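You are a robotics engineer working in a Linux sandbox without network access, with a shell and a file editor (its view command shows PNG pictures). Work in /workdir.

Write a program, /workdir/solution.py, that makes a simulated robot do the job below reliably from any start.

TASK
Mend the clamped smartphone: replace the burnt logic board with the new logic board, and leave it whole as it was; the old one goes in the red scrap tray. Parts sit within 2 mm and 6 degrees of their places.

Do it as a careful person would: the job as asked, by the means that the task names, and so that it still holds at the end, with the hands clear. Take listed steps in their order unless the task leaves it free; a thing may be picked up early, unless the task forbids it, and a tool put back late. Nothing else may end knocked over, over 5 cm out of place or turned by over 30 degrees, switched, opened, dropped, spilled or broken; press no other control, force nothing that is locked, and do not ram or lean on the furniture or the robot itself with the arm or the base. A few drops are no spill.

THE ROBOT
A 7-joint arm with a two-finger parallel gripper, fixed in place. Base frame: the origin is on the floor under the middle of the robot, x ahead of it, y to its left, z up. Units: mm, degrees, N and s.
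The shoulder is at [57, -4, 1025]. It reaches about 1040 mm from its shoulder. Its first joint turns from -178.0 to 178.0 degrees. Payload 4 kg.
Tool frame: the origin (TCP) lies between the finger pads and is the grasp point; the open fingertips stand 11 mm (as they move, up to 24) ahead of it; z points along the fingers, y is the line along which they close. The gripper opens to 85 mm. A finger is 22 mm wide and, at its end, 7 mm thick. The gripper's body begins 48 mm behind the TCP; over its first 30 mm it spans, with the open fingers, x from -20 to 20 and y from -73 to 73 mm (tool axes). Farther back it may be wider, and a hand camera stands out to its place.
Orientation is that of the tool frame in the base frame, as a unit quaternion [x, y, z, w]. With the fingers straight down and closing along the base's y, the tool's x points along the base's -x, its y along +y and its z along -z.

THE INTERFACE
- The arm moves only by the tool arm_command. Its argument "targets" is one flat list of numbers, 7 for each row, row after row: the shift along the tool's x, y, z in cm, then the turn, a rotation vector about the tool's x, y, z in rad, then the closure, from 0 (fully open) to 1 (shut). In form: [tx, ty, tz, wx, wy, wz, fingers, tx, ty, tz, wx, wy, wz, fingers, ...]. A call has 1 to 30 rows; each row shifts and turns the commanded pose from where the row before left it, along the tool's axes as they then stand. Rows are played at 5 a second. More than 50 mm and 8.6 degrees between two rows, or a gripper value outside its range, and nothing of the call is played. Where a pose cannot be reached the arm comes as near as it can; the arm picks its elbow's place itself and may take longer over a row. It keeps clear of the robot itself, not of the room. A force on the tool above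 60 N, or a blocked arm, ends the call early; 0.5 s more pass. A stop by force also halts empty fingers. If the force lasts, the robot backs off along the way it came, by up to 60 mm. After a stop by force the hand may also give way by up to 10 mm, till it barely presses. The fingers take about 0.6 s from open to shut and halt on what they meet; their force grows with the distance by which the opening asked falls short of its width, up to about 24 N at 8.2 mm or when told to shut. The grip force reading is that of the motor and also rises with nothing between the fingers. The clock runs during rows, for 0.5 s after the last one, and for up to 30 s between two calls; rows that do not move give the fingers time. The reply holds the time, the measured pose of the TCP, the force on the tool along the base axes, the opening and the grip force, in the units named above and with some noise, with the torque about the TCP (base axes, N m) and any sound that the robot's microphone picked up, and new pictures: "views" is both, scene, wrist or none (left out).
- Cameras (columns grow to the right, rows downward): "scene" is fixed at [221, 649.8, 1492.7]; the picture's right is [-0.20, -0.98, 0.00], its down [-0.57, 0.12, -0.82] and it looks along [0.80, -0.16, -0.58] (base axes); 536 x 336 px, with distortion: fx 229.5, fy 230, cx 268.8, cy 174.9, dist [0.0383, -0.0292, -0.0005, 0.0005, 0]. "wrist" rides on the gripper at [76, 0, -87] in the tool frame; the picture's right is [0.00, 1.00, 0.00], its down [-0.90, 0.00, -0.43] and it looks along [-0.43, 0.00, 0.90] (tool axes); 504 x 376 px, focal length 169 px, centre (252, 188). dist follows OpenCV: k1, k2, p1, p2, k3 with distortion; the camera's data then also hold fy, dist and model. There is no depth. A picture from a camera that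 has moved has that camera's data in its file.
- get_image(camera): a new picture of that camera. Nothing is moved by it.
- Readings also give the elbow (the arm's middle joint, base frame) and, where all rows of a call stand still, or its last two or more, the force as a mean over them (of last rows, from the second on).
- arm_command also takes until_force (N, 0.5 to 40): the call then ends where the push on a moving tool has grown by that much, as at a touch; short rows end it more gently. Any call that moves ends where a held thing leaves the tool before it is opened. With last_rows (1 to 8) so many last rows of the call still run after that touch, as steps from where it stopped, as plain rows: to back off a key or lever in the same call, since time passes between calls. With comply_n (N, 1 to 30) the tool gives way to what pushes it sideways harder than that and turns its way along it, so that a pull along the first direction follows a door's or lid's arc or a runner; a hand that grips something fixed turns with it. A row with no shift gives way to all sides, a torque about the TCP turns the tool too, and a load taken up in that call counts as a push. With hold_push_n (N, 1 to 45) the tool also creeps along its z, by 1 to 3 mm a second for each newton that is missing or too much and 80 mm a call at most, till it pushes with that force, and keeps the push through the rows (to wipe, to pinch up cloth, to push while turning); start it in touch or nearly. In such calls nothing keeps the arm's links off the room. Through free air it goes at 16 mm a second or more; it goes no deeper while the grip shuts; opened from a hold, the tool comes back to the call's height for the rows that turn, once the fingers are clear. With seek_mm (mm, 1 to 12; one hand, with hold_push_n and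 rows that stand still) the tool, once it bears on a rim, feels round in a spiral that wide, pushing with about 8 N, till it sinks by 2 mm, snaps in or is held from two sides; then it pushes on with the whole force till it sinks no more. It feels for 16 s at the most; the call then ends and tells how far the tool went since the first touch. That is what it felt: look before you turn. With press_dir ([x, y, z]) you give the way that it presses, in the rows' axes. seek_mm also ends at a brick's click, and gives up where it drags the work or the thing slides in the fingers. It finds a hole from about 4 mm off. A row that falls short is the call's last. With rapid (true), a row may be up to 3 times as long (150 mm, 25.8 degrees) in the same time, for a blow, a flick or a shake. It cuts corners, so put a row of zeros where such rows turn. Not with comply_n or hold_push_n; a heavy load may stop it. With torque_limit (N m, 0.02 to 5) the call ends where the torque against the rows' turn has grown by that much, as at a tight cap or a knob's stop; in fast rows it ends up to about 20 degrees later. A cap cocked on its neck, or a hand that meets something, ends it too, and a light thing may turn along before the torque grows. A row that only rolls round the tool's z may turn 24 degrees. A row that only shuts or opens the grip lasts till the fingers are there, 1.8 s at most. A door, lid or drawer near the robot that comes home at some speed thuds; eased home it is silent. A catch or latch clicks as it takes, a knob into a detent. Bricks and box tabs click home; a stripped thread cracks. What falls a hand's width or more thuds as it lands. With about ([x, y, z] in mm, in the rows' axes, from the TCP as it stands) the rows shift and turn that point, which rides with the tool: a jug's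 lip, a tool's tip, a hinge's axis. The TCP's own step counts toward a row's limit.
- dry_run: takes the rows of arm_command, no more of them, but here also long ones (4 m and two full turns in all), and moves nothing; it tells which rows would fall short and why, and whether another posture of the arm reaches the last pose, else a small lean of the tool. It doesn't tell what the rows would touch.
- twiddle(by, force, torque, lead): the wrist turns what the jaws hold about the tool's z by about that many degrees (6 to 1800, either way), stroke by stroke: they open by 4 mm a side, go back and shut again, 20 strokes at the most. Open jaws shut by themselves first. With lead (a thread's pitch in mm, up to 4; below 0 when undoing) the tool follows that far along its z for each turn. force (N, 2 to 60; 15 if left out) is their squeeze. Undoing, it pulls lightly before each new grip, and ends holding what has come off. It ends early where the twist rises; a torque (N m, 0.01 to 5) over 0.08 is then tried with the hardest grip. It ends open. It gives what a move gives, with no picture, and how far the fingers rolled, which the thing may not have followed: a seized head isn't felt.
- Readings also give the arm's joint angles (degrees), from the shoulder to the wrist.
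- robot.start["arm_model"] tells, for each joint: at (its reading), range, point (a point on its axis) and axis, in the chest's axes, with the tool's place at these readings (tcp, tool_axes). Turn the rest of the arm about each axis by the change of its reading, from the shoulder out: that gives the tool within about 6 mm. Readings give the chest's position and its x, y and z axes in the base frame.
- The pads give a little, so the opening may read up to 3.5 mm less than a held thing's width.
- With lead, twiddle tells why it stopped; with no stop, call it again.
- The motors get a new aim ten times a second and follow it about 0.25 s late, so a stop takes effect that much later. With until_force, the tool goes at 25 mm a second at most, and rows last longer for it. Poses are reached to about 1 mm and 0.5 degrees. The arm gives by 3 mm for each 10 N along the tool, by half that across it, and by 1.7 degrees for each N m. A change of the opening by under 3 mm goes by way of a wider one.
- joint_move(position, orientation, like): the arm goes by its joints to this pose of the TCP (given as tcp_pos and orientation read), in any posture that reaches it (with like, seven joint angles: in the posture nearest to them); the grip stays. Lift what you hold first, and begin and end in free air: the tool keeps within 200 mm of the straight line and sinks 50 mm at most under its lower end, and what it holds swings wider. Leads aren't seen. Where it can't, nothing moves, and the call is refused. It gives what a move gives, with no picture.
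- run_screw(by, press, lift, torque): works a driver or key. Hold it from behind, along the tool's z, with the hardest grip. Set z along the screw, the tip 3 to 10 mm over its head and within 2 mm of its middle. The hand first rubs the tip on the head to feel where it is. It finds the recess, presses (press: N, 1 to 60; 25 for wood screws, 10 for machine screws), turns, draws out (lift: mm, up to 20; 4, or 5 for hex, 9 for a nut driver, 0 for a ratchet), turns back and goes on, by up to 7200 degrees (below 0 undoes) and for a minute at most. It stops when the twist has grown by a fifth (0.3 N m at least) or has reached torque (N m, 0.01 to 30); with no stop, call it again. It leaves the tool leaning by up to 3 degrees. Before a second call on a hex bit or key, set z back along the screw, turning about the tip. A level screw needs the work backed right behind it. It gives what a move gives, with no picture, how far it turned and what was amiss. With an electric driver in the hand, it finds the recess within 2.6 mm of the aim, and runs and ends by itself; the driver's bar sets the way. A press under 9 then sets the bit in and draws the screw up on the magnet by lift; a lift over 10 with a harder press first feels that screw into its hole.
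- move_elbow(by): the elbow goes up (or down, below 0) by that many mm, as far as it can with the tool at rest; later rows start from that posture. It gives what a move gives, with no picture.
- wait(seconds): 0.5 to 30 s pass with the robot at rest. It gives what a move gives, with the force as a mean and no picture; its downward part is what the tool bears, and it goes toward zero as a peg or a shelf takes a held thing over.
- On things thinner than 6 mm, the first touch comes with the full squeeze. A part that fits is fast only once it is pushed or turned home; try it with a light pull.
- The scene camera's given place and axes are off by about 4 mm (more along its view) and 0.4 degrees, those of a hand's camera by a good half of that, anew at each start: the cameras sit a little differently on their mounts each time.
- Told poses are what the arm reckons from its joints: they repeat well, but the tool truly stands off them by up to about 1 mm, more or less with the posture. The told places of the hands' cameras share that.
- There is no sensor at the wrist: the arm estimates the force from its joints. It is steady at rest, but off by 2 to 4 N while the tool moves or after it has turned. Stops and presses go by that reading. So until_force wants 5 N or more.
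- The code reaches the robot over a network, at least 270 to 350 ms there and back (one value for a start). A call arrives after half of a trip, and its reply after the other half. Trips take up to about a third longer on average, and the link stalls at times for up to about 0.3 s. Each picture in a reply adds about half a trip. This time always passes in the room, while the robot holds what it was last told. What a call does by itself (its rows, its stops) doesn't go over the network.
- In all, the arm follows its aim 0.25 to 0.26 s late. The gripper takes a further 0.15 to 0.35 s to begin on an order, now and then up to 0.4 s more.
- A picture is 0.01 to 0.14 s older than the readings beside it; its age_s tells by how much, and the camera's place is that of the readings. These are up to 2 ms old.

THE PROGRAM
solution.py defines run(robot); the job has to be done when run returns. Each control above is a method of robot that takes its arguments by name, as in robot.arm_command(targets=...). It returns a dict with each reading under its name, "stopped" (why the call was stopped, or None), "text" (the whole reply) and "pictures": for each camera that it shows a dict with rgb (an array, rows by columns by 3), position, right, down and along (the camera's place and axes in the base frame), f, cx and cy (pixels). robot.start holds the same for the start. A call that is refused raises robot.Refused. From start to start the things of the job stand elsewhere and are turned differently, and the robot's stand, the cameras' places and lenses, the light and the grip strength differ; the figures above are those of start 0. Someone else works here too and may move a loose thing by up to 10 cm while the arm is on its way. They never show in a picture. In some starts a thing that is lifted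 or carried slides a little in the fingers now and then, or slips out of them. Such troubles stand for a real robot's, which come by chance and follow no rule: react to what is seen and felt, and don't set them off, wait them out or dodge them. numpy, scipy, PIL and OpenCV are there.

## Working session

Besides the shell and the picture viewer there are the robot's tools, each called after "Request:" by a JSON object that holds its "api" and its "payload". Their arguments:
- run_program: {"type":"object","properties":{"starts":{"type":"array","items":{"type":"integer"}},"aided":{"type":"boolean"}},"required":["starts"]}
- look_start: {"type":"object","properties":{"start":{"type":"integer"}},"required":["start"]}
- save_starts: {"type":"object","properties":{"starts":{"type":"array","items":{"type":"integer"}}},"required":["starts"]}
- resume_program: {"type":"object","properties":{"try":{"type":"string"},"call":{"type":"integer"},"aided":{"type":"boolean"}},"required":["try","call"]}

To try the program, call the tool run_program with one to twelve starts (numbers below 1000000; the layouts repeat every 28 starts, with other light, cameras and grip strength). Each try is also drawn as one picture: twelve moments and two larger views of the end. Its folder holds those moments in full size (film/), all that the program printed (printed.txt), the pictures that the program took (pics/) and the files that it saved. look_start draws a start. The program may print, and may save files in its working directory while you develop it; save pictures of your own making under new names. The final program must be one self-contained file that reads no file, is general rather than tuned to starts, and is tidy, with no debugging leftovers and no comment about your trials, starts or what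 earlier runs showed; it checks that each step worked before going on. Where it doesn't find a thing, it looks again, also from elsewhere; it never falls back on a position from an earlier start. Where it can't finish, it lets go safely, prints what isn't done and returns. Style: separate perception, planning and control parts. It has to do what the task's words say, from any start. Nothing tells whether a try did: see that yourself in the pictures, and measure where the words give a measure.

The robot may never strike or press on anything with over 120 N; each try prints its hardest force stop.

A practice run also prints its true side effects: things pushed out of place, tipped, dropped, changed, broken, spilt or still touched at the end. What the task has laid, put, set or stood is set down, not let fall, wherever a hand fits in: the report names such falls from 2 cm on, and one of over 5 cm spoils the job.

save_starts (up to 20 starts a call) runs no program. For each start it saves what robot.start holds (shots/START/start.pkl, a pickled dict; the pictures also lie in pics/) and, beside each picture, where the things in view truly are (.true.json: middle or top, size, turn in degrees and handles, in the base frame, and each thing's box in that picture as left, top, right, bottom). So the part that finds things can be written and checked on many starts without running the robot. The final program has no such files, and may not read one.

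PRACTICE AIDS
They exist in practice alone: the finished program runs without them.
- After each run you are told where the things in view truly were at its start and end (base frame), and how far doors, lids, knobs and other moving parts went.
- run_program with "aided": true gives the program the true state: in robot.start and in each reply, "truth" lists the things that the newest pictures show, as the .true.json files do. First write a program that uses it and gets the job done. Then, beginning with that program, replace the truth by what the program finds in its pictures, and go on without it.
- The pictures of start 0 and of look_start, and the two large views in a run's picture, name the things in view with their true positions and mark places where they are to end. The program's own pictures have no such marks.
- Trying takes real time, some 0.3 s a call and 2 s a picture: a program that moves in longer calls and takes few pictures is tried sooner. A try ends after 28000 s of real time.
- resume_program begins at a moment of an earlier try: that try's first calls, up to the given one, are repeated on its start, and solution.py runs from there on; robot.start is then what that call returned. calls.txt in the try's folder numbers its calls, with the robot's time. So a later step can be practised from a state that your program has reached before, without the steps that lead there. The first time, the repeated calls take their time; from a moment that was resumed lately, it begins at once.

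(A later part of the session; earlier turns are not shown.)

```bash
cd /workdir && cat src/c_perception.py
```

```text
# =============================================================================
# Perception
# =============================================================================

class Mount:
    """How the wrist camera truly sits against its told pose."""

    def __init__(self):
        self.error = np.eye(4)


class View:
    """One wrist picture, with the poses of the camera and of the tool."""

    def __init__(self, picture, tool, opening, mount):
        self.rgb, self.tool, self.mount = picture["rgb"], tool, mount
        self.focal = picture["f"]
        self.centre = np.array([picture["cx"], picture["cy"]]) - 0.5
        left, _, right = np.linalg.svd(np.column_stack([picture[k] for k in ("right", "down", "along")]))
        self.told = pose(*apply(tool, CAMERA_IN_TOOL))
        self.told[:3, :3] = left @ right
        self.shade = blur(np.sqrt(self.rgb.astype(np.float32) + 10), 0.6)
        self.clear = self._clear_of_fingers(opening)

    @property
    def camera(self):
        return self.told @ self.mount.error

    def project(self, points, camera=None):
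        local = apply(inv(self.camera if camera is None else camera), points)
        return local[..., :2] / np.maximum(local[..., 2:], 1.0) * self.focal + self.centre

    def on_plane(self, pixels, z, camera=None):
        """Where the rays of these pixels meet the level plane at height z."""
        camera = self.camera if camera is None else camera
        flat = (np.asarray(pixels, float) - self.centre) / self.focal
        rays = np.concatenate([flat, np.ones(flat.shape[:-1] + (1,))], -1) @ camera[:3, :3].T
        return camera[:3, 3] + rays * ((z - camera[2, 3]) / np.minimum(rays[..., 2], -1e-3))[..., None]

    def shows(self, pixels):
        return sample(self.clear, pixels, cv2.INTER_NEAREST) > 0

    def top_view(self, grid):
        """The picture laid on a level grid of points, and where it is valid."""
        pixels = self.project(grid)
        magnification = np.minimum(*(np.linalg.norm(np.gradient(pixels, axis=a), axis=-1) for a in (0, 1)))
        return sample(self.rgb, pixels, cv2.INTER_CUBIC), self.shows(pixels) & (magnification > 0.3)

    def _clear_of_fingers(self, opening):
        height, width = self.rgb.shape[:2]
        mask = np.zeros((height, width), np.uint8)
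        mask[2:int(0.765 * height), 2:-2] = 1
        tip = fingertip(opening) + 1
        for side in (-1, 1):
            near, far, outer = self.project(apply(self.tool, [
                [FINGER_HALF_WIDTH + 1, side * (opening / 2 - 0.7), tip],
                [-FINGER_HALF_WIDTH, side * (opening / 2 - 0.7), tip],
                [FINGER_HALF_WIDTH + 1, side * (opening / 2 + 9), tip]]))
            outline = [outer, near, far, (far[0], height), outer + (side * width, height), outer + (side * width, 0.6 * width)]
            cv2.fillPoly(mask, [np.round(outline).astype(np.int32)], 0)
        return mask


def sample(image, pixels, method=cv2.INTER_LINEAR):
    """The image's values at pixel positions given in an array of any shape."""
    pixels = np.clip(np.asarray(pixels, np.float32), -1e4, 1e4)
    table = pixels if pixels.ndim == 3 else pixels.reshape(1, -1, 2)
    values = cv2.remap(image, table, None, method)
    return values.reshape(pixels.shape[:-1] + image.shape[2:])


def blur(image, sigma):
    return cv2.GaussianBlur(image, (0, 0), sigma)


def level_grid(frame, half_x, half_y, step=1.0):
    """Points on the xy plane of a frame, as rows (y) and columns (x)."""
    x, y = np.meshgrid(np.arange(-half_x, half_x + 0.1, step), np.arange(-half_y, half_y + 0.1, step))
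    return apply(frame, np.stack([x, y, np.zeros_like(x)], -1))


# How far a thing may be off its expected pose: x, y, z in mm and three turns in degrees.
LYING = (3, 3, 0.01, 0.01, 0.01, 3)
LYING_AT_ANY_HEIGHT = (4, 4, 6, 0.01, 0.01, 4)
ANYHOW = (4, 4, 6, 6, 6, 4)
HELD = (0.5, 0.3, 0.2, 0.2, 0.3, 0.5)
SLID = (5, 0.7, 3, 1.5, 8, 3)


@dataclass
class Fit:
    """A thing's pose and the evidence for it, each from 0 to 1."""
    shape: Shape
    pose: np.ndarray
    edges: float
    colour: float
    seen: float

    @property
    def good(self):
        """Enough evidence for a thing that is expected at this place."""
        return self.seen > 0.4 and self.edges > 0.6 and self.edges + self.colour / 2 > 0.9

    @property
    def sure(self):
        """Enough evidence for a thing that could be anywhere."""
        return self.good and self.colour > 0.6 and self.edges + self.colour > 1.5

    @property
    def score(self):
        return (self.edges + 0.6 * self.colour) * min(1.0, self.seen / 0.7)


@dataclass
class Matches:
    """For each edge point of a shape, the nearest clear edge in a picture."""
    pixels: np.ndarray
    across: np.ndarray
    offset: np.ndarray
    strength: np.ndarray
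    visible: np.ndarray


def edge_matches(shape, frame, view, reach):
    """Pair the shape's edge points with the picture's edges up to reach pixels away."""
    start = view.project(apply(frame, shape.points))
    along = view.project(apply(frame, shape.points + 0.5 * np.cross([0, 0, 1], shape.normals))) - start
    along /= np.maximum(np.linalg.norm(along, axis=1, keepdims=True), 1e-6)
    across = along[:, ::-1] * [-1, 1]
    rows = np.arange(len(start))

    steps = np.arange(-reach - 1.5, reach + 1.51, 0.25)
    line = start[:, None] + steps[None, :, None] * across[:, None]
    strips = np.stack([sample(view.shade, line + d * along[:, None]) for d in (-1, 0, 1)])
    profile = strips.mean(0)
    slope = np.linalg.norm(profile[:, 4:] - profile[:, :-4], axis=-1)
    steps = steps[2:-2]
    before, here, after = slope[:, :-2], slope[:, 1:-1], slope[:, 2:]
    peaks = (here >= before) & (here > after)
    merit = peaks * np.sqrt(here) * np.exp(-0.5 * (steps[1:-1] / (0.7 * reach)) ** 2)
    best = np.argmax(merit, axis=1)
    b, h, a = before[rows, best], here[rows, best], after[rows, best]
    offset = steps[1:-1][best] + 0.125 * (b - a) / np.minimum(b - 2 * h + a, -1e-6)
    sideways = np.linalg.norm(strips[2] - strips[0], axis=-1)[rows, best + 3] / 2
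    strength = ramp(h, 0.2, 0.7) * ramp(h / (sideways + 0.02), 1.2, 2.5) * peaks[rows, best]
    visible = view.shows(start + 1.5 * across) & view.shows(start - 1.5 * across)
    return Matches(start + offset[:, None] * across, across, offset, strength, visible)


def fit(shape, views, guess, slack, reaches=(4, 3, 2, 1.5, 1.2), pivot=0.0, start=(0, 0, 0, 0, 0, 0)):
    """Refine a pose by laying the shape's edges on those of the pictures.

    slack tells by how much the thing may be off the guess: three shifts along
    its own axes, and three turns about the point at x = pivot.
    """
    slack, twist = np.asarray(slack, float), np.asarray(start, float)
    before, after = guess @ pose(pivot), pose(-pivot)
    for reach in reaches:
        matches = [edge_matches(shape, before @ from_twist(twist) @ after, view, reach) for view in views]

        def misfit(candidate):
            points = apply(before @ from_twist(candidate) @ after, shape.points)
            return np.concatenate([np.sum((view.project(points) - m.pixels) * m.across, axis=1)
                                   for view, m in zip(views, matches)])

        trust = np.concatenate([shape.weights * m.strength * m.visible for m in matches]) / 0.7 ** 2
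        error = misfit(twist)
        jacobian = np.column_stack([(misfit(twist + 0.01 * unit) - error) / 0.01 for unit in np.eye(6)])
        change = np.zeros(6)
        for _ in range(6):
            weights = trust / (1 + ((error + jacobian @ change) / (0.3 * reach)) ** 2)
            normal = jacobian.T @ (weights[:, None] * jacobian) + np.diag(slack ** -2)
            change = -np.linalg.solve(normal, jacobian.T @ (weights * error) + twist * slack ** -2)
        twist = twist + change
    return assess(shape, views, before @ from_twist(twist) @ after)


def best_of(fits):
    """The fit with the most evidence, or None if none is good."""
    return max((f for f in fits if f.good), key=lambda f: f.score, default=None)


def colour_evidence(shape, view, frame):
    """How well the picture's colours fit the shape's, whatever the light; None if too few show."""
    pixels = view.project(apply(frame, shape.spots))
    shown = view.shows(pixels)
    seen, wanted, weights = sample(view.rgb, pixels)[shown], shape.spot_colours[shown], shape.spot_weights[shown]
    if weights.sum() < 0.3 * shape.spot_weights.sum():
        return None
    if not np.ptp(wanted, axis=0).any():
        return ramp(tint(seen, shape.colour).mean(), 0, 0.35)
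    a, b = (np.log(colours + 20.0) for colours in (seen, wanted))
    a, b = ((c - np.average(c, axis=0, weights=weights)) * np.sqrt(weights / weights.sum())[:, None] for c in (a, b))
    return np.sum(a * b) / np.sqrt((np.sum(a * a) + 0.01) * np.sum(b * b))


def assess(shape, views, frame):
    """The evidence that the thing lies at this pose."""
    found = total = 0.0
    seen = np.zeros(len(shape.points), bool)
    for view in views:
        m = edge_matches(shape, frame, view, 1.5)
        found += np.sum(shape.weights * m.visible * m.strength * (abs(m.offset) < 0.9))
        total += np.sum(shape.weights * m.visible)
        seen |= m.visible
    colours = [c for c in (colour_evidence(shape, view, frame) for view in views) if c is not None]
    return Fit(shape, frame, found / max(total, 1.0), np.mean(colours) if colours else 0.0,
               np.average(seen, weights=shape.weights))


def as_seen(shape, view, frame):
    """The shape with its points moved onto this picture's edges, to follow a held part by."""
    m = edge_matches(shape, frame, view, 1.5)
    keep = m.visible & (m.strength > 0.5) & (abs(m.offset) < 1.3)
    if keep.sum() < 30:
        return shape
    points = view.on_plane(m.pixels, shape.points[:, 2], inv(frame) @ view.camera)
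    edges = np.c_[points, shape.normals[:, :2], shape.weights][keep]
    return Shape(shape.name, shape.size, shape.face, shape.paint, [edges])


def follow(shape, view, guess, pivot):
    """The pose of a held part: the guess, unless the picture clearly shows that it has slid."""
    steady = fit(shape, [view], guess, HELD, reaches=(1.5, 1.2), pivot=pivot)
    if steady.edges < 0.85:
        slid = best_of(fit(shape, [view], guess, SLID, reaches=(3, 2, 1.5, 1.2), pivot=pivot, start=(x, 0, 0, 0, pitch, 0))
                       for x in (0, -3, 3, -6, 6, -10, 10) for pitch in (0, -6, 6, -14, 14, -26, 26))
        if slid and slid.edges > steady.edges + 0.15:
            return slid.pose
    return steady.pose if steady.good and apart(steady.pose, guess) > 0.4 else guess


def search_map(shape, view, grid):
    """Edge direction (at twice its angle, so that its sign drops out) and colour, from above."""
    rgb, valid = view.top_view(grid)
    shade = blur(np.sqrt(rgb.astype(np.float32) + 10), 0.8)
    dx, dy = (cv2.Sobel(shade, cv2.CV_32F, *order, scale=1 / 8) for order in ((1, 0), (0, 1)))
    cosine, sine = (dx * dx - dy * dy).sum(-1), (2 * dx * dy).sum(-1)
    norm = np.hypot(cosine, sine) + 0.06
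    layers = np.dstack([cosine / norm, sine / norm, tint(rgb, shape.colour)])
    return layers * cv2.erode(valid.astype(np.uint8), np.ones((5, 5)))[..., None]


def search_template(shape, yaw):
    half = int(shape.radius) + 3
    template = np.zeros((2 * half + 1, 2 * half + 1, 3), np.float32)
    turn = pose(yaw=yaw)
    normals = shape.normals @ turn[:3, :3].T
    angle = 2 * np.arctan2(normals[:, 1], normals[:, 0])
    share = shape.weights / shape.weights.sum()
    for points, layer, values in ((shape.points, 0, share * np.cos(angle)),
                                  (shape.points, 1, share * np.sin(angle)),
                                  (shape.coloured, 2, 0.5 / len(shape.coloured))):
        x, y = np.round(apply(turn, points)[:, :2] + half).astype(int).T
        np.add.at(template[..., layer], (y, x), values)
    return blur(template, 0.7)


def search(shape, view, around, radius, turn=180, count=4):
    """Rough poses of a level thing within radius mm and turn degrees of a pose, best first."""
    half = int(radius) + int(shape.radius) + 3
    layers = search_map(shape, view, level_grid(raised(around, shape.face), half, half))
    step = min(5.0, 180 / shape.radius)
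    yaws = np.arange(-turn, turn + 0.1, step)
    scores = np.stack([cv2.matchTemplate(layers, search_template(shape, yaw), cv2.TM_CCORR) for yaw in yaws])
    poses = []
    for _ in range(count):
        k, y, x = np.unravel_index(np.argmax(scores), scores.shape)
        if scores[k, y, x] < 0.3:
            break
        poses.append(around @ pose(x - int(radius), y - int(radius), yaw=yaws[k]))
        scores[abs(wrap(yaws - yaws[k])) < 25, max(0, y - 10):y + 11, max(0, x - 10):x + 11] = 0
    return poses


def sightings(shape, view, around, radius):
    """Fits of a thing that may lie anywhere near a pose, turned any way and not quite level."""
    return [fit(shape, [view], guess, ANYHOW) for guess in search(shape, view, around, radius, count=3)]


def blue_patches(view):
    """Rough clamp poses for the blue patches that have a phone's shape and red jaws at their ends."""
    mask = ((tint(view.rgb, "blue") > 0.5) & (view.clear > 0)).astype(np.uint8)
    mask = cv2.morphologyEx(mask, cv2.MORPH_OPEN, np.ones((2, 2)))
    red = cv2.dilate(tint(view.rgb, "red"), np.ones((5, 5)))
    eye = view.camera[:3, 3]
    found = []
    for contour in cv2.findContours(mask, cv2.RETR_EXTERNAL, cv2.CHAIN_APPROX_NONE)[0]:
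        if cv2.contourArea(contour) < 80:
            continue
        outline = (view.on_plane(contour[:, 0], eye[2] - 100) - eye)[:, :2].astype(np.float32)
        middle, (length, width), yaw = cv2.minAreaRect(outline)
        if length < width:
            length, width, yaw = width, length, yaw + 90
        if not 1.5 < length / max(width, 1e-3) < 2.7 or cv2.contourArea(cv2.convexHull(outline)) < 0.75 * length * width:
            continue
        scale = SHELL.size[0] / length
        top = pose(*(eye + scale * np.r_[middle, -100]), yaw)
        jaws = [sample(red, view.project(apply(top, [[end * x, y, -5] for x in (64, 68) for y in (-10, 0, 10)]))).max()
                for end in (-1, 1)]
        if max(jaws) > 0.4 and 80 < 100 * scale < 800:
            found.append((sum(jaws) + min(scale, 5) / 5, raised(top, -CLAMP_SIZE[2])))
    return [frame for _, frame in sorted(found, key=lambda item: -item[0])]


def bench_texture(view, grid):
    """The fine grain of the picture laid on the bench, and where it is valid."""
    rgb, valid = view.top_view(grid)
    grey = np.log(cv2.cvtColor(rgb, cv2.COLOR_RGB2GRAY).astype(np.float32) + 10)
    weight = valid.astype(np.float32)
    fine, coarse = (blur(grey * weight, sigma) / np.maximum(blur(weight, sigma), 1e-3) for sigma in (0.8, 4))
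    return (fine - coarse) * weight, valid


def match_patch(first, second, y, x, half, reach):
    """Where a patch of the first image lies in the second, or None."""
    outer = half + reach
    scores = cv2.matchTemplate(second[y - outer:y + outer + 1, x - outer:x + outer + 1],
                               first[y - half:y + half + 1, x - half:x + half + 1], cv2.TM_CCOEFF_NORMED)
    row, column = np.unravel_index(scores.argmax(), scores.shape)
    if scores[row, column] < 0.65 or min(row, column) == 0 or max(row, column) == 2 * reach:
        return None
    s = scores[row - 1:row + 2, column - 1:column + 2]
    cross = (s[2, 2] + s[0, 0] - s[2, 0] - s[0, 2]) / 4
    curvature = np.array([[s[1, 2] + s[1, 0] - 2 * s[1, 1], cross], [cross, s[2, 1] + s[0, 1] - 2 * s[1, 1]]])
    if np.linalg.eigvalsh(curvature).max() > -0.04:
        return None
    fraction = -np.linalg.solve(curvature, [(s[1, 2] - s[1, 0]) / 2, (s[2, 1] - s[0, 1]) / 2])
    return np.array([x + column - reach, y + row - reach]) + fraction


def bench_matches(views, bench, reach, half=12):
    """Pixels of the same bench spots, for each pair of views."""
    grid = level_grid(bench, 240, 170)
    textures = []
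    for view in views:
        grain, valid = bench_texture(view, grid)
        rgb = view.top_view(grid)[0]
        valid &= (rgb[..., 0] > rgb[..., 2]) & (tint(rgb, "red") < 0.5)
        textures.append((grain, cv2.erode(valid.astype(np.uint8), np.ones((2 * half + 1,) * 2)) > 0))
    border = half + reach
    spots = [(y, x) for y in range(border, grid.shape[0] - border, 18) for x in range(border, grid.shape[1] - border, 18)]
    pairs = []
    for i, (first, first_valid) in enumerate(textures):
        for j, (second, second_valid) in enumerate(textures[:i]):
            hits = [((x, y), match_patch(first, second, y, x, half, reach))
                    for y, x in spots if first_valid[y, x] and second_valid[y, x]]
            hits = np.array([hit for hit in hits if hit[1] is not None])
            if len(hits):
                places = apply(bench, np.dstack([hits - [240, 170], np.zeros(hits.shape[:2])]))
                pairs.append((i, j, views[i].project(places[:, 0]), views[j].project(places[:, 1])))
    return pairs


def calibrate(views, bench, felt=False):
    """Find the camera's mounting error from the bench's grain; return the bench's height, or None.

    If the given bench's height has been felt, it is taken as it is.
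    """
    mount = views[0].mount
    unknowns = np.r_[to_twist(mount.error), bench[2, 3], np.zeros(3 * len(views))]
    for reach in (10, 5):
        pairs = bench_matches(views, at_height(bench, unknowns[6]), reach)
        if sum(len(pair[2]) for pair in pairs) < 60:
            return None

        def misfit(x):
            stand_off = x[7:].reshape(-1, 3)
            cameras = [pose(*d) @ view.told @ from_twist(x) for view, d in zip(views, stand_off)]
            z = bench[2, 3] if felt else x[6]
            errors = [views[j].project(views[i].on_plane(a, z, cameras[i]), cameras[j]) - b for i, j, a, b in pairs]
            return np.r_[np.concatenate(errors).ravel(), x[:3] / 30, x[3:6] / 3, x[6] - z, stand_off.ravel() / 2]

        for loss, scale in (("soft_l1", 0.3), ("cauchy", 0.25)):
            solution = least_squares(misfit, unknowns, loss=loss, f_scale=scale, max_nfev=25)
            unknowns = solution.x
        mount.error = from_twist(unknowns)
    return unknowns[6] if np.median(abs(solution.fun)) < 0.35 else None


def doubtful_ground(views, grid):
    """Where the pictures, laid on the bench, disagree: things stand there, or the bench has ended."""
    textures = [bench_texture(view, grid) for view in views]
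    mismatch, count = np.zeros(grid.shape[:2]), np.zeros(grid.shape[:2])
    for i, (first, first_valid) in enumerate(textures):
        for second, second_valid in textures[:i]:
            both = cv2.erode((first_valid & second_valid).astype(np.uint8), np.ones((9, 9)))
            mismatch += both * blur((first - second) ** 2, 3) / (blur(first ** 2 + second ** 2, 3) + 0.015 ** 2)
            count += both
    return blur(np.where(count > 0, mismatch / np.maximum(count, 1), 1.0), 3)
```

```bash
cd /workdir && cat src/d_planning.py src/e_arm.py
```

```text
# =============================================================================
# Planning
# =============================================================================

@dataclass(frozen=True)
class Grip:
    """A way to hold a part.

    The pads meet the part at its x, and the lowest point of the closed
    fingertips stands at its z.  yaw turns the hand from its usual way, in
    which the camera is over the part's -x end.  pitch leans the hand about the
    line on which the fingers close, so that only their corners reach down.
    """
    x: float
    z: float
    pitch: float
    width: float
    opening: float
    yaw: float = 0.0

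    @property
    def squeeze(self):
        """The opening to ask for, so as to hold with the full force."""
        return self.width - (8.8 if self.width > 20 else 4.0)

    @property
    def advance(self):
        """How far the fingertips move forward as they close."""
        return fingertip(self.width) - fingertip(self.opening)

    def tool(self, part):
        side = np.sign(self.pitch)
        corner = pose(-FINGER_HALF_WIDTH * side, 0, fingertip(self.width))
        return part @ pose(self.x, yaw=self.yaw) @ pointing_down(3 * side, 0, self.z, 180, self.pitch) @ inv(corner)

    def overlap(self, part, solids):
        """How deep the hand would reach into the worst of these blocks, with a margin around each."""
        points = apply(self.tool(part), np.r_[hand_points(self.opening), hand_points(self.width)])
        return max((np.multiply(size, [0.5, 0.5, 1]) + [2.5, 2.5, 0] - abs(apply(inv(frame), points))).min(axis=1).max()
                   for frame, size in solids)


@dataclass(eq=False)
class Part:
    """A part of the phone, and what is known of it."""
    name: str
    sides: tuple                # its shape from above, then from below
    home: tuple                 # x and z of its seat in the clamp's frame
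    fitting: tuple              # the grips with which the fingers fit into the phone
    snaps: bool = True
    face_down: bool = False
    place: np.ndarray = None    # where it last lay
    lost: bool = False
    seat: np.ndarray = None     # where it was seen in the phone
    held_by: Grip = None
    in_hand: np.ndarray = None
    looks: Shape = None         # its edges as the camera saw them in the hand

    @property
    def shape(self):
        return self.sides[self.face_down]

    @property
    def turning(self):
        """The grip by one end, with the hand leaning far back, from which the part can be turned over."""
        length, width = self.shape.size[:2]
        return Grip(10 - length / 2, 0, 65, self.fitting[0].width, width + 7, 180)

    def grips(self):
        """The fitting grips first, then others that serve to fetch the part."""
        yield from self.fitting
        length, width, height = self.shape.size
        usual = self.fitting[0]
        places = (usual.x, -usual.x) if width < 20 else (0, 8, -8) if length < 70 else (0, 20, -20, 40, -40)
        for z in (0.0, height / 4, height / 2):
            for x in places:
                for pitch in (-12, 12, -22, 22, 32, 42):
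                    for yaw in (0, 180):
                        yield Grip(x, z, pitch, usual.width, width + 7, yaw)
                    if length < 70 and x == 0:
                        yield Grip(0, z - 0.5, pitch, length + 0.3, length + 9, -90)


def phone_parts():
    board_grips = (Grip(-5, -0.4, -15, 50.8, 55.5), Grip(4, -0.4, 15, 50.8, 55.5), Grip(4, -0.4, 24, 50.8, 55.5))
    return (Part("back shell", (SHELL,), (0, 19.6), (Grip(0, 1.5, 0, 58, 68),)),
            Part("board guard", (GUARD,), (39, 22), (Grip(-4, 0.4, -6, 50.8, 58), Grip(3, 0.4, 8, 50.8, 58))),
            Part("ribbon connector", (RIBBON, RIBBON_BACK), (-11, 22), (Grip(36.5, -0.2, -12, 11.9, 16),)),
            Part("burnt logic board", (BURNT_BOARD,), (39.5, 19.5), board_grips, snaps=False),
            Part("new logic board", (BOARD,), (39.5, 19.5), board_grips, snaps=False))


def laying_down(part, spot):
    """Tool poses that lay a part, held by its turning grip, from standing on its free end onto a spot."""
    grip, length = part.turning, part.shape.size[0]
    corner = pose(-FINGER_HALF_WIDTH, 0, fingertip(grip.width))
    reach = length / 2 - grip.x + 3
    poses = []
    for share in np.linspace(0, 1, 6):
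        lean = np.radians(grip.pitch - 45 + share * 65)
        poses.append(spot @ pointing_down(length / 2 - reach * np.sin(lean), 0, reach * np.cos(lean) + 2 * share,
                                          180, -45 + 50 * share ** 2) @ inv(corner))
    return poses


class Workspace:
    """Where the arm can put its hand."""
    ROLL_LIMIT = 150.0

    def __init__(self, start):
        points = np.array(start["arm_model"]["point"]) + start["chest position"]
        tcp = np.array(start["arm_model"]["tcp"]) + start["chest position"]
        self.shoulder = np.r_[points[0, :2], points[1, 2]]
        self.span = np.linalg.norm(points[3] - points[1]) + np.linalg.norm(points[5] - points[3])
        self.hand = np.linalg.norm(tcp - points[5])

    def wrist(self, tool):
        return apply(tool, [0, 0, -self.hand]) - self.shoulder

    def azimuth(self, frame):
        x, y = frame[:2, 3] - self.shoulder[:2]
        return np.degrees(np.arctan2(y, x))

    def roll(self, tool):
        """About the angle of the last joint at this pose."""
        return wrap(heading(tool) - self.azimuth(tool))

    def allows(self, tool, margin=8.0):
        return np.linalg.norm(self.wrist(tool)) < self.span - margin and abs(self.roll(tool)) < self.ROLL_LIMIT

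    def pulled_in(self, tool, margin=15.0):
        """The pose, drawn toward the robot as far as the arm's length demands."""
        x, y, z = self.wrist(tool)
        excess = max(0.0, 1 - np.sqrt(max((self.span - margin) ** 2 - z * z, 0.0)) / np.hypot(x, y))
        return pose(-x * excess, -y * excess) @ tool

    def viewpoint(self, x, y, z, yaw, pitch):
        """The tool pose that puts the camera at x, y, z, or as near as it can get."""
        return self.pulled_in(pointing_down(x, y, z, yaw, pitch) @ inv(pose(*CAMERA_IN_TOOL)))

    def lookout(self, azimuth):
        """A high pose near the robot from which the camera looks down and outward."""
        x, y, _ = apply(pose(*self.shoulder, azimuth), [420, 0, 0])
        return self.viewpoint(x, y, self.shoulder[2] + 190, azimuth, 25)


def touches(layer, length, width, yaw):
    """Where on a map a rectangle of this size and turn would cover a marked cell."""
    half = int(np.hypot(length, width) / 2) + 1
    kernel = np.zeros((2 * half + 1, 2 * half + 1), np.float32)
    cv2.fillConvexPoly(kernel, np.round(cv2.boxPoints(((half, half), (length, width), yaw))).astype(np.int32), 1)
    return cv2.filter2D(layer.astype(np.float32), -1, kernel) > 0.5


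class BenchPlan:
    """The bench around the clamp, as a map with one cell to the mm."""
    HALF = (380, 200)

    def __init__(self, clamp, tray, views):
        self.clamp = clamp
        doubt = doubtful_ground(views, level_grid(clamp, *self.HALF))
        self.doubtful = np.pad(doubt[1:-1, 1:-1] > 0.58, 1, constant_values=True).astype(np.uint8)
        # A tall leaflet stands behind the tray, where the hand would meet it.
        self.doubtful[:, self.HALF[0] + int((inv(clamp) @ tray)[0, 3]):] = 1

    def paint(self, layer, frame, size):
        corners = np.array([[-1, -1, 0], [1, -1, 0], [1, 1, 0], [-1, 1, 0]]) * size / 2
        cells = apply(inv(self.clamp) @ levelled(frame), corners)[:, :2] + self.HALF
        cv2.fillConvexPoly(layer, np.round(cells).astype(np.int32), 1)

    def rule_out(self, frame, size):
        self.paint(self.doubtful, frame, size)

    def spots(self, part, things, yaw):
        """Bare spots with room for the part and the fingers, the nearest to its seat and the roomiest first."""
        taken = np.zeros_like(self.doubtful)
        for frame, size in things:
            self.paint(taken, frame, size)
        length, width = part.shape.size[:2]
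        cost = np.full(taken.shape, np.inf)
        x, y = np.meshgrid(*(np.arange(-half, half + 1) for half in self.HALF))
        for margin in (0, 3, 6, 9):
            blocked = touches(self.doubtful, length + 2 * margin, width + 2 * margin, yaw)
            blocked |= touches(taken, length + 2 * margin + 24, part.fitting[0].opening + 2 * margin + 18, yaw)
            cost = np.where(blocked, cost, np.hypot(x - part.home[0], y) - 20 * margin)
        usable = np.isfinite(cost) & (x % 3 == 0) & (y % 3 == 0)
        for place in np.c_[x[usable], y[usable]][np.argsort(cost[usable])]:
            yield self.clamp @ pose(*place, yaw=yaw)

    def free_spot(self, part, things, workspace):
        """The best spot that the hand can reach as it holds the part now, and as it will hold it next."""
        def in_reach(grip, spot):
            return workspace.allows(raised(grip.tool(spot), 45), 15)

        for next_grips, yaw in [((part.turning,), yaw) for yaw in (0, 20, 40) if part.face_down] + [(part.fitting, 0)]:
            for spot in self.spots(part, things, yaw):
                if in_reach(part.held_by, spot) and any(in_reach(grip, spot) for grip in next_grips):
                    return spot
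        raise GiveUp(f"there is no free spot on the bench for the {part.name}")


# =============================================================================
# Control: the arm
# =============================================================================

class Setback(Exception):
    """A step went wrong and can be tried again."""


class Arm:
    """Moves, touches and pictures, in terms of poses."""
    PRESS = 3.0

    def __init__(self, robot, workspace):
        self.robot, self.workspace = robot, workspace
        self.mount = Mount()
        self.sounds = []
        self.take(robot.start)
        self.aim = self.tool
        self.asked_opening = FULL_OPENING
        self.cramped = False

    def take(self, reply):
        self.reply = reply
        self.tool = pose(*reply["tcp_pos"])
        self.tool[:3, :3] = Rotation.from_quat(reply["orientation"]).as_matrix()
        self.opening = reply["gripper_width"]
        for line in reply["text"].splitlines():
            if line.startswith("heard:"):
                self.sounds += [sound.strip() for sound in line[6:].split(",")]

    @property
    def lowest(self):
        return lowest_point(self.tool, self.opening)

    def view(self):
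        return View(self.reply["pictures"]["wrist"], self.tool, self.opening, self.mount)

    def path(self, target, step, turn):
        """Poses from the aim to the target; the hand turns the way its last joint has room for."""
        space, start = self.workspace, self.aim
        joint = self.reply["joint angles"][6]
        spin = (space.roll(target) - (joint + wrap(space.roll(start) - joint))
                + wrap(space.azimuth(target) - space.azimuth(start)))
        if abs(wrap(spin)) < 20:
            spin = wrap(spin)
        lean = to_twist(inv(pose(yaw=spin) @ start) @ target)[3:]
        shift = target[:3, 3] - start[:3, 3]
        count = int(max(1, np.ceil(np.linalg.norm(shift) / step), np.ceil(np.hypot(spin, 1.3 * np.linalg.norm(lean)) / turn)))
        poses = []
        for share in np.arange(1, count + 1) / count:
            poses.append(pose(yaw=share * spin) @ start @ from_twist(np.r_[0, 0, 0, share * lean]))
            poses[-1][:3, 3] = start[:3, 3] + share * shift
        return poses

    def move(self, target, step=35.0, turn=7.0, opening=None, rest=0, picture=False, **options):
        """Go straight to a pose.  Returns False if a touch ended the move early."""
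        if opening is not None:
            self.asked_opening = opening
        closure = float(np.clip(1 - self.asked_opening / FULL_OPENING, 0, 1))
        poses = [self.aim] + self.path(target, step, turn) + [target] * rest
        twists = [to_twist(inv(a) @ b) for a, b in zip(poses, poses[1:])]
        rows = [[*(t[:3] / 10), *np.radians(t[3:]), closure] for t in twists]
        for first in range(0, len(rows), 30):
            if picture and first + 30 >= len(rows):
                options["views"] = "wrist"
            self.take(self.robot.arm_command(targets=[float(v) for row in rows[first:first + 30] for v in row], **options))
            stopped = self.reply["stopped"]
            if not stopped:
                continue
            self.aim = self.tool
            if "left the tool" in stopped:
                if self.opening < self.asked_opening + 2:
                    raise Setback("it slipped out of the fingers")
                options.pop("views", None)
                return self.move(target, step, turn, rest=rest, picture=picture, **options)
            if "until_force" not in options:
                raise Setback("the arm was stopped: " + stopped)
            return False
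        self.aim = target
        error = to_twist(inv(target) @ self.tool)
        if np.linalg.norm(error[:3]) > 20 or np.linalg.norm(error[3:]) > 6:
            self.aim, self.cramped = self.tool, True
            raise Setback("the arm fell short of a pose")
        return True

    def swing(self, target, step=35.0, turn=7.0, opening=None, **options):
        """Go to a pose in free air; for a wide turn, the hand is first set upright."""
        leaning = [tilt(tool) > 30 for tool in (self.aim, target)]
        if any(leaning) and abs(wrap(heading(target) - heading(self.aim))) > 45:
            for tool in (self.aim, target):
                upright = pointing_down(*apply(tool, [0, 0, 25]), heading(tool)) @ pose(0, 0, -25)
                self.move(self.workspace.pulled_in(upright, 5), step, turn, opening)
        self.move(target, step, turn, opening, **options)

    def home_in(self, target, tolerance=0.35, tries=3, **options):
        """Go to a pose in free air and trim the aim until the readings agree with it."""
        self.move(target, **options)
        for _ in range(tries):
            error = to_twist(inv(self.tool) @ target)
            if np.linalg.norm(error[:3]) < tolerance and np.linalg.norm(error[3:]) < 0.4:
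                break
            self.move(self.aim @ from_twist(0.55 * error))
            self.aim = target

    def lift(self, by, up=UP, **options):
        return self.move(raised(self.aim, by, up), **options)

    def above(self, frame, up=UP):
        """How far the tool stands above a pose."""
        return (self.tool[:3, 3] - frame[:3, 3]) @ up

    def feel_down(self, depth, step=1.0, up=UP):
        """Lower the hand until it bears lightly on something.  Returns whether it does.

        The force reading alone can deceive, so a touch counts only if the hand
        then fails to follow a further short step.
        """
        goal = raised(self.aim, -depth, up)
        while depth > 0.1 and not self.lift(-depth, up, step=step, until_force=5):
            stop = self.tool
            self.lift(-self.PRESS, up, step=1, rest=1)
            if self.above(stop, up) > -self.PRESS / 2:
                return True
            depth = (self.aim[:3, 3] - goal[:3, 3]) @ up
        return False

    def ease(self, by=0.0, up=UP, **options):
        """Take the pressure off after a touch, and rise by so much more."""
        self.lift(self.above(self.aim, up) + by, up, step=2, **options)

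    def set_opening(self, opening, picture=False):
        self.move(self.aim, opening=opening, rest=3, picture=picture)

    def look(self, target=None, **options):
        self.move(self.aim if target is None else target, rest=1, picture=True, **options)
        return self.view()

    def unfold(self, target):
        """Go by the joints to a high pose, in the posture with the elbow up."""
        space, self.cramped = self.workspace, False
        like = [space.azimuth(target), 10, 0, 85, 0, 70, space.roll(target)]
        try:
            self.take(self.robot.joint_move(position=target[:3, 3].tolist(), like=[float(a) for a in like],
                                            orientation=Rotation.from_matrix(target[:3, :3]).as_quat().tolist()))
            self.aim = self.tool
        except self.robot.Refused:
            self.move(target)
```

```bash
cd /workdir && cat src/f_job.py
```

```text
# =============================================================================
# Control: the job
# =============================================================================

class Job:
    CARRY_HEIGHT = 34.0
    # Camera places in the clamp's frame, with the hand's yaw and pitch.
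    SURVEY = [(0, -110, 250, 90, 25), (-140, -100, 190, 90, 25), (70, -110, 180, 90, 25), (-20, -10, 170, 90, 0),
              (-30, -60, 190, 180, 25), (-190, -20, 160, 180, 0), (-110, -40, 150, 180, -10), (-70, 0, 160, 180, 0)]
    # The same about the last known place of a thing that is looked for.
    LOOKOUTS = [(0, -90, 200, 90, 25), (-110, 0, 180, 180, 0), (10, -10, 190, 90, 0), (-90, -130, 260, 90, 25),
                (40, -170, 260, 90, 25), (-20, 0, 180, 180, 0)]

    def __init__(self, robot):
        self.space = Workspace(robot.start)
        self.arm = Arm(robot, self.space)
        self.parts = self.shell, self.guard, self.ribbon, self.burnt, self.new = phone_parts()
        self.clamp = self.plan = self.tray = self.block = self.held = None
        self.steps = ([(f"take the {p.name} off", p, self.park) for p in (self.shell, self.guard, self.ribbon)]
                      + [("put the burnt logic board in the scrap tray", self.burnt, self.scrap)]
                      + [(f"fit the {p.name}", p, self.install) for p in (self.new, self.ribbon, self.guard, self.shell)])

    @property
    def bench(self):
        return self.clamp[2, 3]

    def home(self, part):
        return self.clamp @ pose(part.home[0], 0, part.home[1])

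    def work(self):
        self.survey(self.find_phone())
        while self.steps:
            text, part, deliver = self.steps[0]
            self.transfer(part, deliver)
            self.steps.pop(0)
            print("done:", text)

    # ---- Getting to know the bench ------------------------------------------

    def find_phone(self):
        """Look around from high up until two pictures agree on where the clamp is."""
        arm, space = self.arm, self.space

        def candidates(view):
            return [f for f in blue_patches(view) if np.linalg.norm(f[:2, 3] - space.shoulder[:2]) < space.span + 60]

        seen = candidates(arm.view())
        azimuth = space.azimuth(seen[0] if seen else arm.tool)
        arm.move(space.pulled_in(at_height(arm.aim, max(arm.aim[2, 3], space.shoulder[2] + 100))))
        arm.unfold(space.lookout(azimuth))
        for turn in (0, 15, -15, 35, 55, -35, -55, 75, 95, -75, -95):
            found = candidates(arm.look(space.lookout(np.clip(azimuth + turn, -150, 150))))
            for frame in found:
                if any(np.linalg.norm(frame[:3, 3] - other[:3, 3]) < 40 for other in seen):
                    return frame if wrap(heading(frame) - space.azimuth(frame)) < 0 else frame @ pose(yaw=180)
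            seen += found
        raise GiveUp("the phone was not found")

    def look_from(self, frame, x, y, z, yaw, pitch):
        """A picture from a camera place given in a level frame on the bench."""
        return self.arm.look(self.space.viewpoint(*apply(frame, [x, y, z]), heading(frame) + yaw, pitch))

    def survey(self, rough):
        """Calibrate the camera, and find the clamp, the tray, the new board and bare bench."""
        first = self.look_from(rough, *self.SURVEY[0])
        shell = best_of(fit(SHELL, [first], guess, (5, 5, 15, 0.01, 0.01, 3), reaches=(7, 5, 3, 2, 1.5))
                        for z in (5, 20, 35) for guess in search(SHELL, first, raised(rough, z), 45, count=2))
        if shell is None:
            raise GiveUp("the phone's shell was not recognised")
        lift = self.shell.home[1]
        rough = pose(*shell.pose[:3, 3] - [0, 0, lift], heading(rough))
        views = [first] + [self.look_from(rough, *place) for place in self.SURVEY[1:]]
        bench = calibrate(views, rough)
        if bench is None:
            raise GiveUp("the camera could not be calibrated")
        shell = best_of(fit(SHELL, views, levelled(shell.pose, bench + lift) @ pose(yaw=yaw), LYING, reaches=(7, 5, 3, 2, 1.5))
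                        for yaw in (0, 180))
        if shell is None:
            raise GiveUp("the phone's shell was not recognised")
        felt = self.touch_shell(shell.pose)
        calibrate(views, raised(felt, -lift), felt=True)
        self.clamp = raised(fit(SHELL, views, felt, LYING).pose, -lift)
        for part in self.parts[:4]:
            part.place = self.home(part)

        self.tray = self.spot_in(views, TRAY, 0, 90)
        self.new.place = self.spot_in(views, BOARD, BLOCK.size[2], 180)
        self.block = self.spot_in(views, BLOCK, 0, 90, self.new.place, 60, needed=False)
        self.plan = BenchPlan(self.clamp, self.tray, views)

    def spot_in(self, views, shape, height, turn, around=None, radius=280, needed=True):
        """Find a thing in the survey's pictures, or else in new ones."""
        around = levelled(self.clamp if around is None else around, self.bench + height)
        slack = LYING_AT_ANY_HEIGHT if height else LYING
        for view in views[:4]:
            fits = [fit(shape, [view], guess, slack) for guess in search(shape, view, around, radius, turn)]
            found = best_of(fit(shape, views, f.pose, slack) for f in fits if f.good)
            if found and found.sure:
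                return found.pose
        return self.look_for([shape], around, radius).pose if needed else None

    def touch_shell(self, seen):
        """Feel the top of the shell.  Returns its pose, at the height that the hand reckons."""
        arm = self.arm
        top = seen[2, 3] + SHELL.size[2]
        above = pointing_down(*apply(seen, [20, 0, 0])[:2], top + fingertip(10) + 6, heading(seen) + 180)
        arm.move(raised(above, 20), opening=10, rest=2)
        for _ in range(3):
            arm.move(above, step=8)
            if arm.feel_down(16) and abs(arm.lowest - top) < 3.5:
                felt = raised(seen, arm.lowest - top)
                arm.ease()
                arm.lift(25)
                return felt
        raise GiveUp("the phone is not at the height at which it was seen")

    def look_for(self, shapes, around, radius=130):
        """Search for a thing, which shows one of these shapes, from one viewpoint after another."""
        self.rise(70)
        self.arm.asked_opening = FULL_OPENING
        frame = pose(*around[:2, 3], self.bench, self.space.azimuth(around) - 90)
        views, fits, best = [], [], None
        for place in self.LOOKOUTS:
            views.append(self.look_from(frame, *place))
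            checked = [self.settled(f.shape, views[-3:], f.pose) for f in fits]
            best = best_of([f for f in checked if f.sure] + ([best] if best else []))
            if best and best.edges + best.colour > 1.6:
                break
            fits += [f for shape in shapes for z in (0, 12, 24)
                     for f in sightings(shape, views[-1], levelled(around, self.bench + z), radius)]
            fits = sorted((f for f in fits if f.edges > 0.4), key=lambda f: -f.score)[:6]
        if best is None:
            raise GiveUp(f"the {shapes[0].name} was not found")
        return best

    def settled(self, shape, views, guess):
        """Fit a thing in several pictures; level, and on a known surface, where that does as well."""
        free = fit(shape, views, guess, ANYHOW, reaches=(8, 6, 4, 3, 2, 1.5))
        levels = self.bench + np.array([0, TRAY_FLOOR, BLOCK.face, BLOCK.size[2]]
                                       + [part.home[1] for part in self.parts if shape is part.sides[0]])
        near = [z for z in levels if abs(z - max(free.pose[2, 3], self.bench)) < 2.5 and tilt(free.pose) < 10]
        flat = best_of(fit(shape, views, levelled(free.pose, z), LYING) for z in near)
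        return flat if flat and flat.score > free.score - 0.05 else free

    def find_again(self, part):
        """Search for a lost part.  Returns whether it lies where it was thought to."""
        found = self.look_for(part.sides, part.place)
        unmoved = found.shape is part.shape and np.all(abs(to_twist(inv(part.place) @ found.pose)) < [2.5, 2.5, 1.5, 5, 5, 5])
        part.place, part.face_down, part.lost = found.pose, found.shape is not part.sides[0], False
        return unmoved

    def in_seat(self, part):
        offset = to_twist(inv(self.home(part)) @ part.place)
        return not part.face_down and np.all(abs(offset) < [2.5, 2.5, 1.5, 3, 3, 4])

    def on_bench(self, part):
        return abs(part.place[2, 3] - self.bench) < 1.5 and tilt(part.place) < 1

    def in_tray(self, part):
        return np.all(abs((inv(self.tray) @ part.place)[:3, 3]) < [30, 40, 12])

    def footprints(self, except_for):
        """The pose and size of all that is known to stand on the bench."""
        things = [(self.clamp, CLAMP_SIZE), (self.tray, TRAY.size), (self.block, BLOCK.size)]
        things += [(part.place, part.shape.size) for part in self.parts if part is not except_for]
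        return [(frame, size) for frame, size in things if frame is not None]

    def solids(self, except_for):
        """The blocks that the hand must keep out of, the bench among them."""
        blocks = [(raised(self.clamp, -100), (2000, 2000, 100))]
        for frame, solids in ((self.clamp, CLAMP_SOLIDS), (self.tray, TRAY_SOLIDS), (self.block, BLOCK_SOLIDS)):
            blocks += [(frame @ pose(*solid[:2]), solid[2:]) for solid in solids if frame is not None]
        return blocks + [(p.place, (*p.shape.size[:2], p.shape.face)) for p in self.parts if p is not except_for]

    # ---- Picking up ---------------------------------------------------------

    def transfer(self, part, deliver):
        """Pick a part up and deliver it, beginning anew after each setback."""
        failed = []
        for _ in range(16):
            try:
                if part.lost:
                    self.find_again(part)
                    if self.has_arrived(part, deliver):
                        return
                grip = self.sight(part, failed, deliver == self.install)
                failed.append(grip)
                self.pick(part, grip)
                failed.clear()
                if deliver != self.install or (grip in part.fitting and not part.face_down and tilt(part.place) < 1):
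                    return deliver(part)
                if grip == part.turning:
                    self.turn_over(part)
                else:
                    self.park(part)
            except Setback as setback:
                print(f"{part.name}: {setback}")
                self.recover(part)
        raise GiveUp(f"the {part.name} could not be handled")

    def has_arrived(self, part, deliver):
        """Whether a part that left the fingers early is, all the same, where it was to go."""
        if deliver == self.install:
            return self.in_seat(part) and self.arm.sounds[-1:] == ["snap"]
        return self.in_tray(part) if deliver == self.scrap else self.on_bench(part)

    def recover(self, part):
        """Get the hand empty and clear after a setback."""
        for _ in range(3):
            if self.held and self.holds(part):
                try:
                    self.rise(self.CARRY_HEIGHT)
                    self.loosen_up()
                    return self.park(part)
                except Setback as setback:
                    print(f"{part.name}: {setback}")
        if self.held and self.holds(part):
            raise GiveUp(f"the {part.name} could not be set down")
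        if self.held:
            part.place, part.lost = levelled(self.arm.tool @ part.in_hand, self.bench), True
            self.held = None
        self.rise(55)
        self.loosen_up()

    def loosen_up(self):
        """If a joint has come to its limit, bring the arm back to its usual posture, high over the bench."""
        if self.arm.cramped:
            self.rise(160)
            x, y, _ = self.arm.tool[:3, 3]
            self.arm.unfold(self.space.pulled_in(pointing_down(x, y, self.bench + 220, heading(self.clamp) + 180), 40))

    def rise(self, height):
        """Lift the hand until the fingertips are at least this high over the bench."""
        missing = self.bench + height - self.arm.lowest
        if missing > 2:
            self.arm.move(self.space.pulled_in(raised(self.arm.aim, missing), 5), step=15)

    def holds(self, part):
        return abs(self.arm.opening - part.held_by.width) < 2.5

    def choose_grip(self, part, failed, to_fit):
        """The first grip that is in reach, leaves the hand clear, and is unlike those that have just failed."""
        seated, solids = self.in_seat(part), self.solids(part)
        grips = list(part.fitting if seated else part.grips())
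        in_line = -10 < wrap(heading(part.place) - heading(self.clamp)) < 45
        if to_fit and part.face_down and self.on_bench(part) and in_line:
            grips.insert(0, part.turning)
        grips = [grip for grip in grips if self.space.allows(raised(grip.tool(part.place), 25), 6 if seated else 12)]
        if not grips:
            raise GiveUp(f"the {part.name} is out of reach")

        def cost(grip):
            alike = sum(0.2 * (other == grip) + 0.3 * ((other.yaw - grip.yaw) % 180 == 0) for other in failed[1:])
            return alike + (0 if seated else max(0.7, grip.overlap(part.place, solids)))

        return min(grips, key=cost)

    def sight(self, part, failed, to_fit):
        """Hover over a part and see where it lies just now.  Returns the grip to use."""
        arm, confirmed = self.arm, False
        for _ in range(4):
            grip = self.choose_grip(part, failed, to_fit)
            target = grip.tool(part.place)
            hover = self.space.pulled_in(raised(target, 20, part.place[:3, 2]), 5)
            if apart(hover, arm.aim) > 15 or abs(wrap(heading(hover) - heading(arm.aim))) > 10:
                self.rise(45)
                high = raised(hover, max(0, self.bench + 45 - lowest_point(hover, grip.width)))
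                arm.swing(self.space.pulled_in(high, 5), opening=grip.opening)
            seen = fit(part.shape, [arm.look(hover, step=15, opening=grip.opening)], part.place, LYING)
            if seen.good and apart(seen.pose, part.place) < 3.5:
                part.place = seen.pose
                return grip
            if confirmed:
                return grip
            confirmed = self.find_again(part)
        raise Setback("it does not stay where it was seen")

    def reach_for(self, part, grip):
        """Bring the open fingers down beside the part; by touch, where they are to reach the ground."""
        arm = self.arm
        target, up = grip.tool(part.place), part.place[:3, 2]
        clearance = max(2.0, part.shape.size[2] - grip.z - grip.advance + 1.5)
        arm.home_in(raised(target, clearance, up), step=8)
        if self.on_bench(part) or (self.in_seat(part) and grip.z < 0):
            touched = arm.feel_down(arm.lowest - part.place[2, 3] + 7)
            if not touched or arm.lowest - part.place[2, 3] > 1.8:
                raise Setback("the fingers did not come down on the ground beside it")
            if self.on_bench(part):
                part.place = at_height(part.place, arm.lowest)
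            arm.ease(grip.advance + max(grip.z, 0.0))
        elif arm.feel_down(clearance, up=up):
            if arm.above(target, up) > part.shape.face - grip.z - 1.0:
                raise Setback("the fingers landed on something")
            arm.ease(grip.advance, up)
        elif abs(arm.above(target, up)) > 0.5:
            arm.home_in(target, tolerance=0.6)

    def pick(self, part, grip):
        arm = self.arm
        self.reach_for(part, grip)
        part.held_by = grip
        try:
            arm.set_opening(grip.squeeze, picture=True)
            if not self.holds(part):
                raise Setback(f"the fingers closed to {arm.opening:.1f} mm")
        except Setback:
            arm.set_opening(grip.opening)
            raise
        view = arm.view()
        gripped = fit(part.shape, [view], part.place, LYING)
        if gripped.good:
            part.place = gripped.pose
        if self.in_seat(part) and part.seat is None:
            part.seat = part.place
        part.in_hand, part.looks = inv(arm.tool) @ part.place, as_seen(part.shape, view, part.place)
        self.held = part
        arm.sounds.clear()
        if not arm.lift(9, step=1.5, until_force=14):
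            self.let_go(part, part.place[2, 3])
            raise Setback("it does not come free")
        self.rise(self.CARRY_HEIGHT)
        self.carry(part, arm.tool @ part.in_hand)

    # ---- Carrying and putting down ------------------------------------------

    def tool_for(self, part, frame):
        """The tool pose that holds the part at this pose, or as nearly level as the hand may lean."""
        tool = frame @ inv(part.in_hand)
        pitch = np.degrees(np.arcsin(np.clip(tool[2, 0], -1, 1)))
        excess = pitch - np.clip(pitch, -28, max(45, part.held_by.pitch))
        pivot = tool @ pose(0, 0, fingertip(part.held_by.width))
        return pivot @ pose(pitch=-excess) @ inv(pivot) @ tool

    def carry(self, part, frame):
        """Carry the held part, level and low, to a place over this pose; then look at how it is held."""
        target = self.tool_for(part, levelled(frame, max(self.bench + self.CARRY_HEIGHT, frame[2, 3])))
        self.arm.swing(self.space.pulled_in(target, 4), step=14, turn=5, rest=1, picture=True)
        self.check_hold(part)

    def check_hold(self, part):
        """Update the part's pose in the hand from the newest picture."""
        arm = self.arm
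        if not self.holds(part):
            raise Setback("it is no longer between the fingers")
        part.in_hand = inv(arm.tool) @ follow(part.looks, arm.view(), arm.tool @ part.in_hand, part.held_by.x)

    def underside(self, part):
        """Height of the lowest point of the held part and the fingertips."""
        length, width = part.shape.size[:2]
        corners = [[x * length / 2, y * width / 2, 0] for x in (-1, 1) for y in (-1, 1)]
        return min(apply(self.arm.tool @ part.in_hand, corners)[:, 2].min(), self.arm.lowest)

    def lower_onto(self, part, level):
        """Lower the held part until it bears.  Returns whether it does so at the given level."""
        arm = self.arm
        bears = arm.feel_down(max(1.0, self.underside(part) - level - 5), step=2.5) or arm.feel_down(arm.lowest - level + 7)
        return bears and self.underside(part) - level < 3.0

    def let_go(self, part, level):
        """Open the fingers, rise, and see where the part has stayed."""
        arm = self.arm
        part.place = levelled(arm.tool @ part.in_hand, level)
        self.held = None
        arm.ease()
        arm.set_opening(part.held_by.opening)
        arm.lift(8, step=3)
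        seen = fit(part.shape, [arm.look(self.space.pulled_in(raised(arm.aim, 14), 4), step=8)], part.place, LYING)
        if seen.good:
            part.place = seen.pose
        else:
            self.find_again(part)

    def park(self, part):
        for _ in range(4):
            spot = self.plan.free_spot(part, self.footprints(part), self.space)
            self.carry(part, spot)
            if self.lower_onto(part, self.bench):
                return self.let_go(part, self.bench)
            self.plan.rule_out(spot, part.shape.size)
            self.rise(self.CARRY_HEIGHT)
        raise GiveUp(f"the {part.name} could not be set down")

    def turn_over(self, part):
        """Stand the held part on its free end, past the upright, and lay it down the other way up.

        The last part of the turn takes place between the pads, as the free end bears on the bench.
        """
        arm = self.arm
        poses = laying_down(part, levelled(part.place, self.bench))
        arm.move(self.space.pulled_in(raised(arm.aim, part.shape.size[0]), 4), step=14)
        arm.swing(self.space.pulled_in(raised(poses[0], self.CARRY_HEIGHT + 10), 4), step=14, turn=5)
        arm.move(raised(poses[0], 5), step=8)
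        part.lost, self.held = True, None
        for tool in poses:
            arm.move(tool, step=4, turn=3)
        arm.set_opening(part.held_by.opening)
        arm.lift(10, step=3)

    def spot_in_tray(self, part):
        """A pose for the part on the tray's floor, as far toward the clamp and the robot as the fingers allow."""
        toward = np.sign(inv(self.tray)[:2, :3] @ self.clamp[:3, :3] @ [-1, -0.7, 0])
        for yaw in (0, 15, 30, 45, 60, 75, 90, -30, -60, -90, -120):
            spot = pose(*self.tray[:2, 3], self.bench + TRAY_FLOOR, heading(self.clamp) + yaw)
            turn = abs(inv(self.tray) @ spot)[:2, :2]
            across = pose(yaw=part.held_by.yaw)[:2, :2]
            extent = np.maximum(turn @ part.shape.size[:2], turn @ abs(across) @ [30, part.held_by.opening + 16])
            shift = toward * np.maximum((np.array(TRAY.size[:2]) - extent) / 2 - 16, 0)
            spot = self.tray @ pose(*shift) @ inv(self.tray) @ spot
            if self.space.allows(raised(self.tool_for(part, spot), 30)):
                return spot
        raise GiveUp("the scrap tray is out of reach")

    def scrap(self, part):
        spot = self.spot_in_tray(part)
        self.carry(part, spot)
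        seen = fit(TRAY, [self.arm.view()], self.tray, LYING)
        there = seen.edges > 0.45 and seen.colour > 0.7 and apart(seen.pose, self.tray) < 5
        if not (there and self.lower_onto(part, spot[2, 3])):
            self.recover(part)
            self.tray = levelled(self.look_for([TRAY], self.tray).pose, self.bench)
            raise Setback("the tray was not where it had been seen")
        self.let_go(part, spot[2, 3])
        if not self.in_tray(part):
            raise Setback("it did not stay in the tray")

    # ---- Fitting ------------------------------------------------------------

    def install(self, part):
        """Put the held part into its seat, trying small shifts where it does not go in."""
        arm = self.arm
        seat = self.burnt.seat if part is self.new else part.seat
        seat = self.home(part) if seat is None else seat
        height = CLAMP_SIZE[2] + 1.5 - part.home[1] if part is self.shell else 7.0
        self.carry(part, seat)
        for x, y in ((0, 0), (0, 0), (-0.8, 0), (0.8, 0), (0, 0.8), (0, -0.8), (-1.5, 0), (1.5, 0)):
            above = raised(seat @ pose(x, y), height)
            slide = part.held_by.tool(np.eye(4)) @ part.in_hand
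            if abs(slide[0, 3]) > 3.5 or abs(slide[2, 3]) > 2.0 or tilt(slide) > 6:
                raise Setback("it sits askew in the fingers")
            arm.look(self.tool_for(part, above), step=5)
            self.check_hold(part)
            arm.home_in(self.tool_for(part, above))
            if self.push_home(part, seat, height):
                self.let_go(part, seat[2, 3])
                if not self.in_seat(part) or arm.sounds[-1:] == ["pop"]:
                    raise Setback("it did not stay in its seat")
                return
        raise Setback("it does not go into its seat")

    def push_home(self, part, seat, height):
        """Lower the part from over its seat and press it in.  Returns whether it went home."""
        arm = self.arm
        arm.sounds.clear()
        arm.feel_down(height + 6)
        if part.snaps and "snap" not in arm.sounds:
            arm.lift(-3, step=1, rest=1)
        if part.snaps and "snap" in arm.sounds:
            return True
        arm.ease(rest=1, picture=True)
        self.check_hold(part)
        offset = inv(seat) @ arm.tool @ part.in_hand
        return not part.snaps and offset[2, 3] < 2.0 and tilt(offset) < 4

    # ---- Ending -------------------------------------------------------------

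    def withdraw(self):
        """Set down what is still held, and take the hand clear."""
        arm = self.arm
        if self.held and self.holds(self.held):
            try:
                self.rise(self.CARRY_HEIGHT)
                self.park(self.held)
            except (Setback, GiveUp):
                arm.feel_down(arm.lowest - self.bench + 5, step=2)
                arm.ease()
                arm.set_opening(self.held.held_by.opening)
        arm.move(self.space.pulled_in(raised(arm.aim, 110)), step=20)
        arm.set_opening(FULL_OPENING)


def run(robot):
    job = Job(robot)
    try:
        job.work()
    except (GiveUp, Setback, robot.Refused) as reason:
        print("stopped:", reason)
        print("not done:", "; ".join(text for text, _, _ in job.steps))
    try:
        job.withdraw()
    except (Setback, robot.Refused) as reason:
        print("the hand could not be withdrawn:", reason)
```

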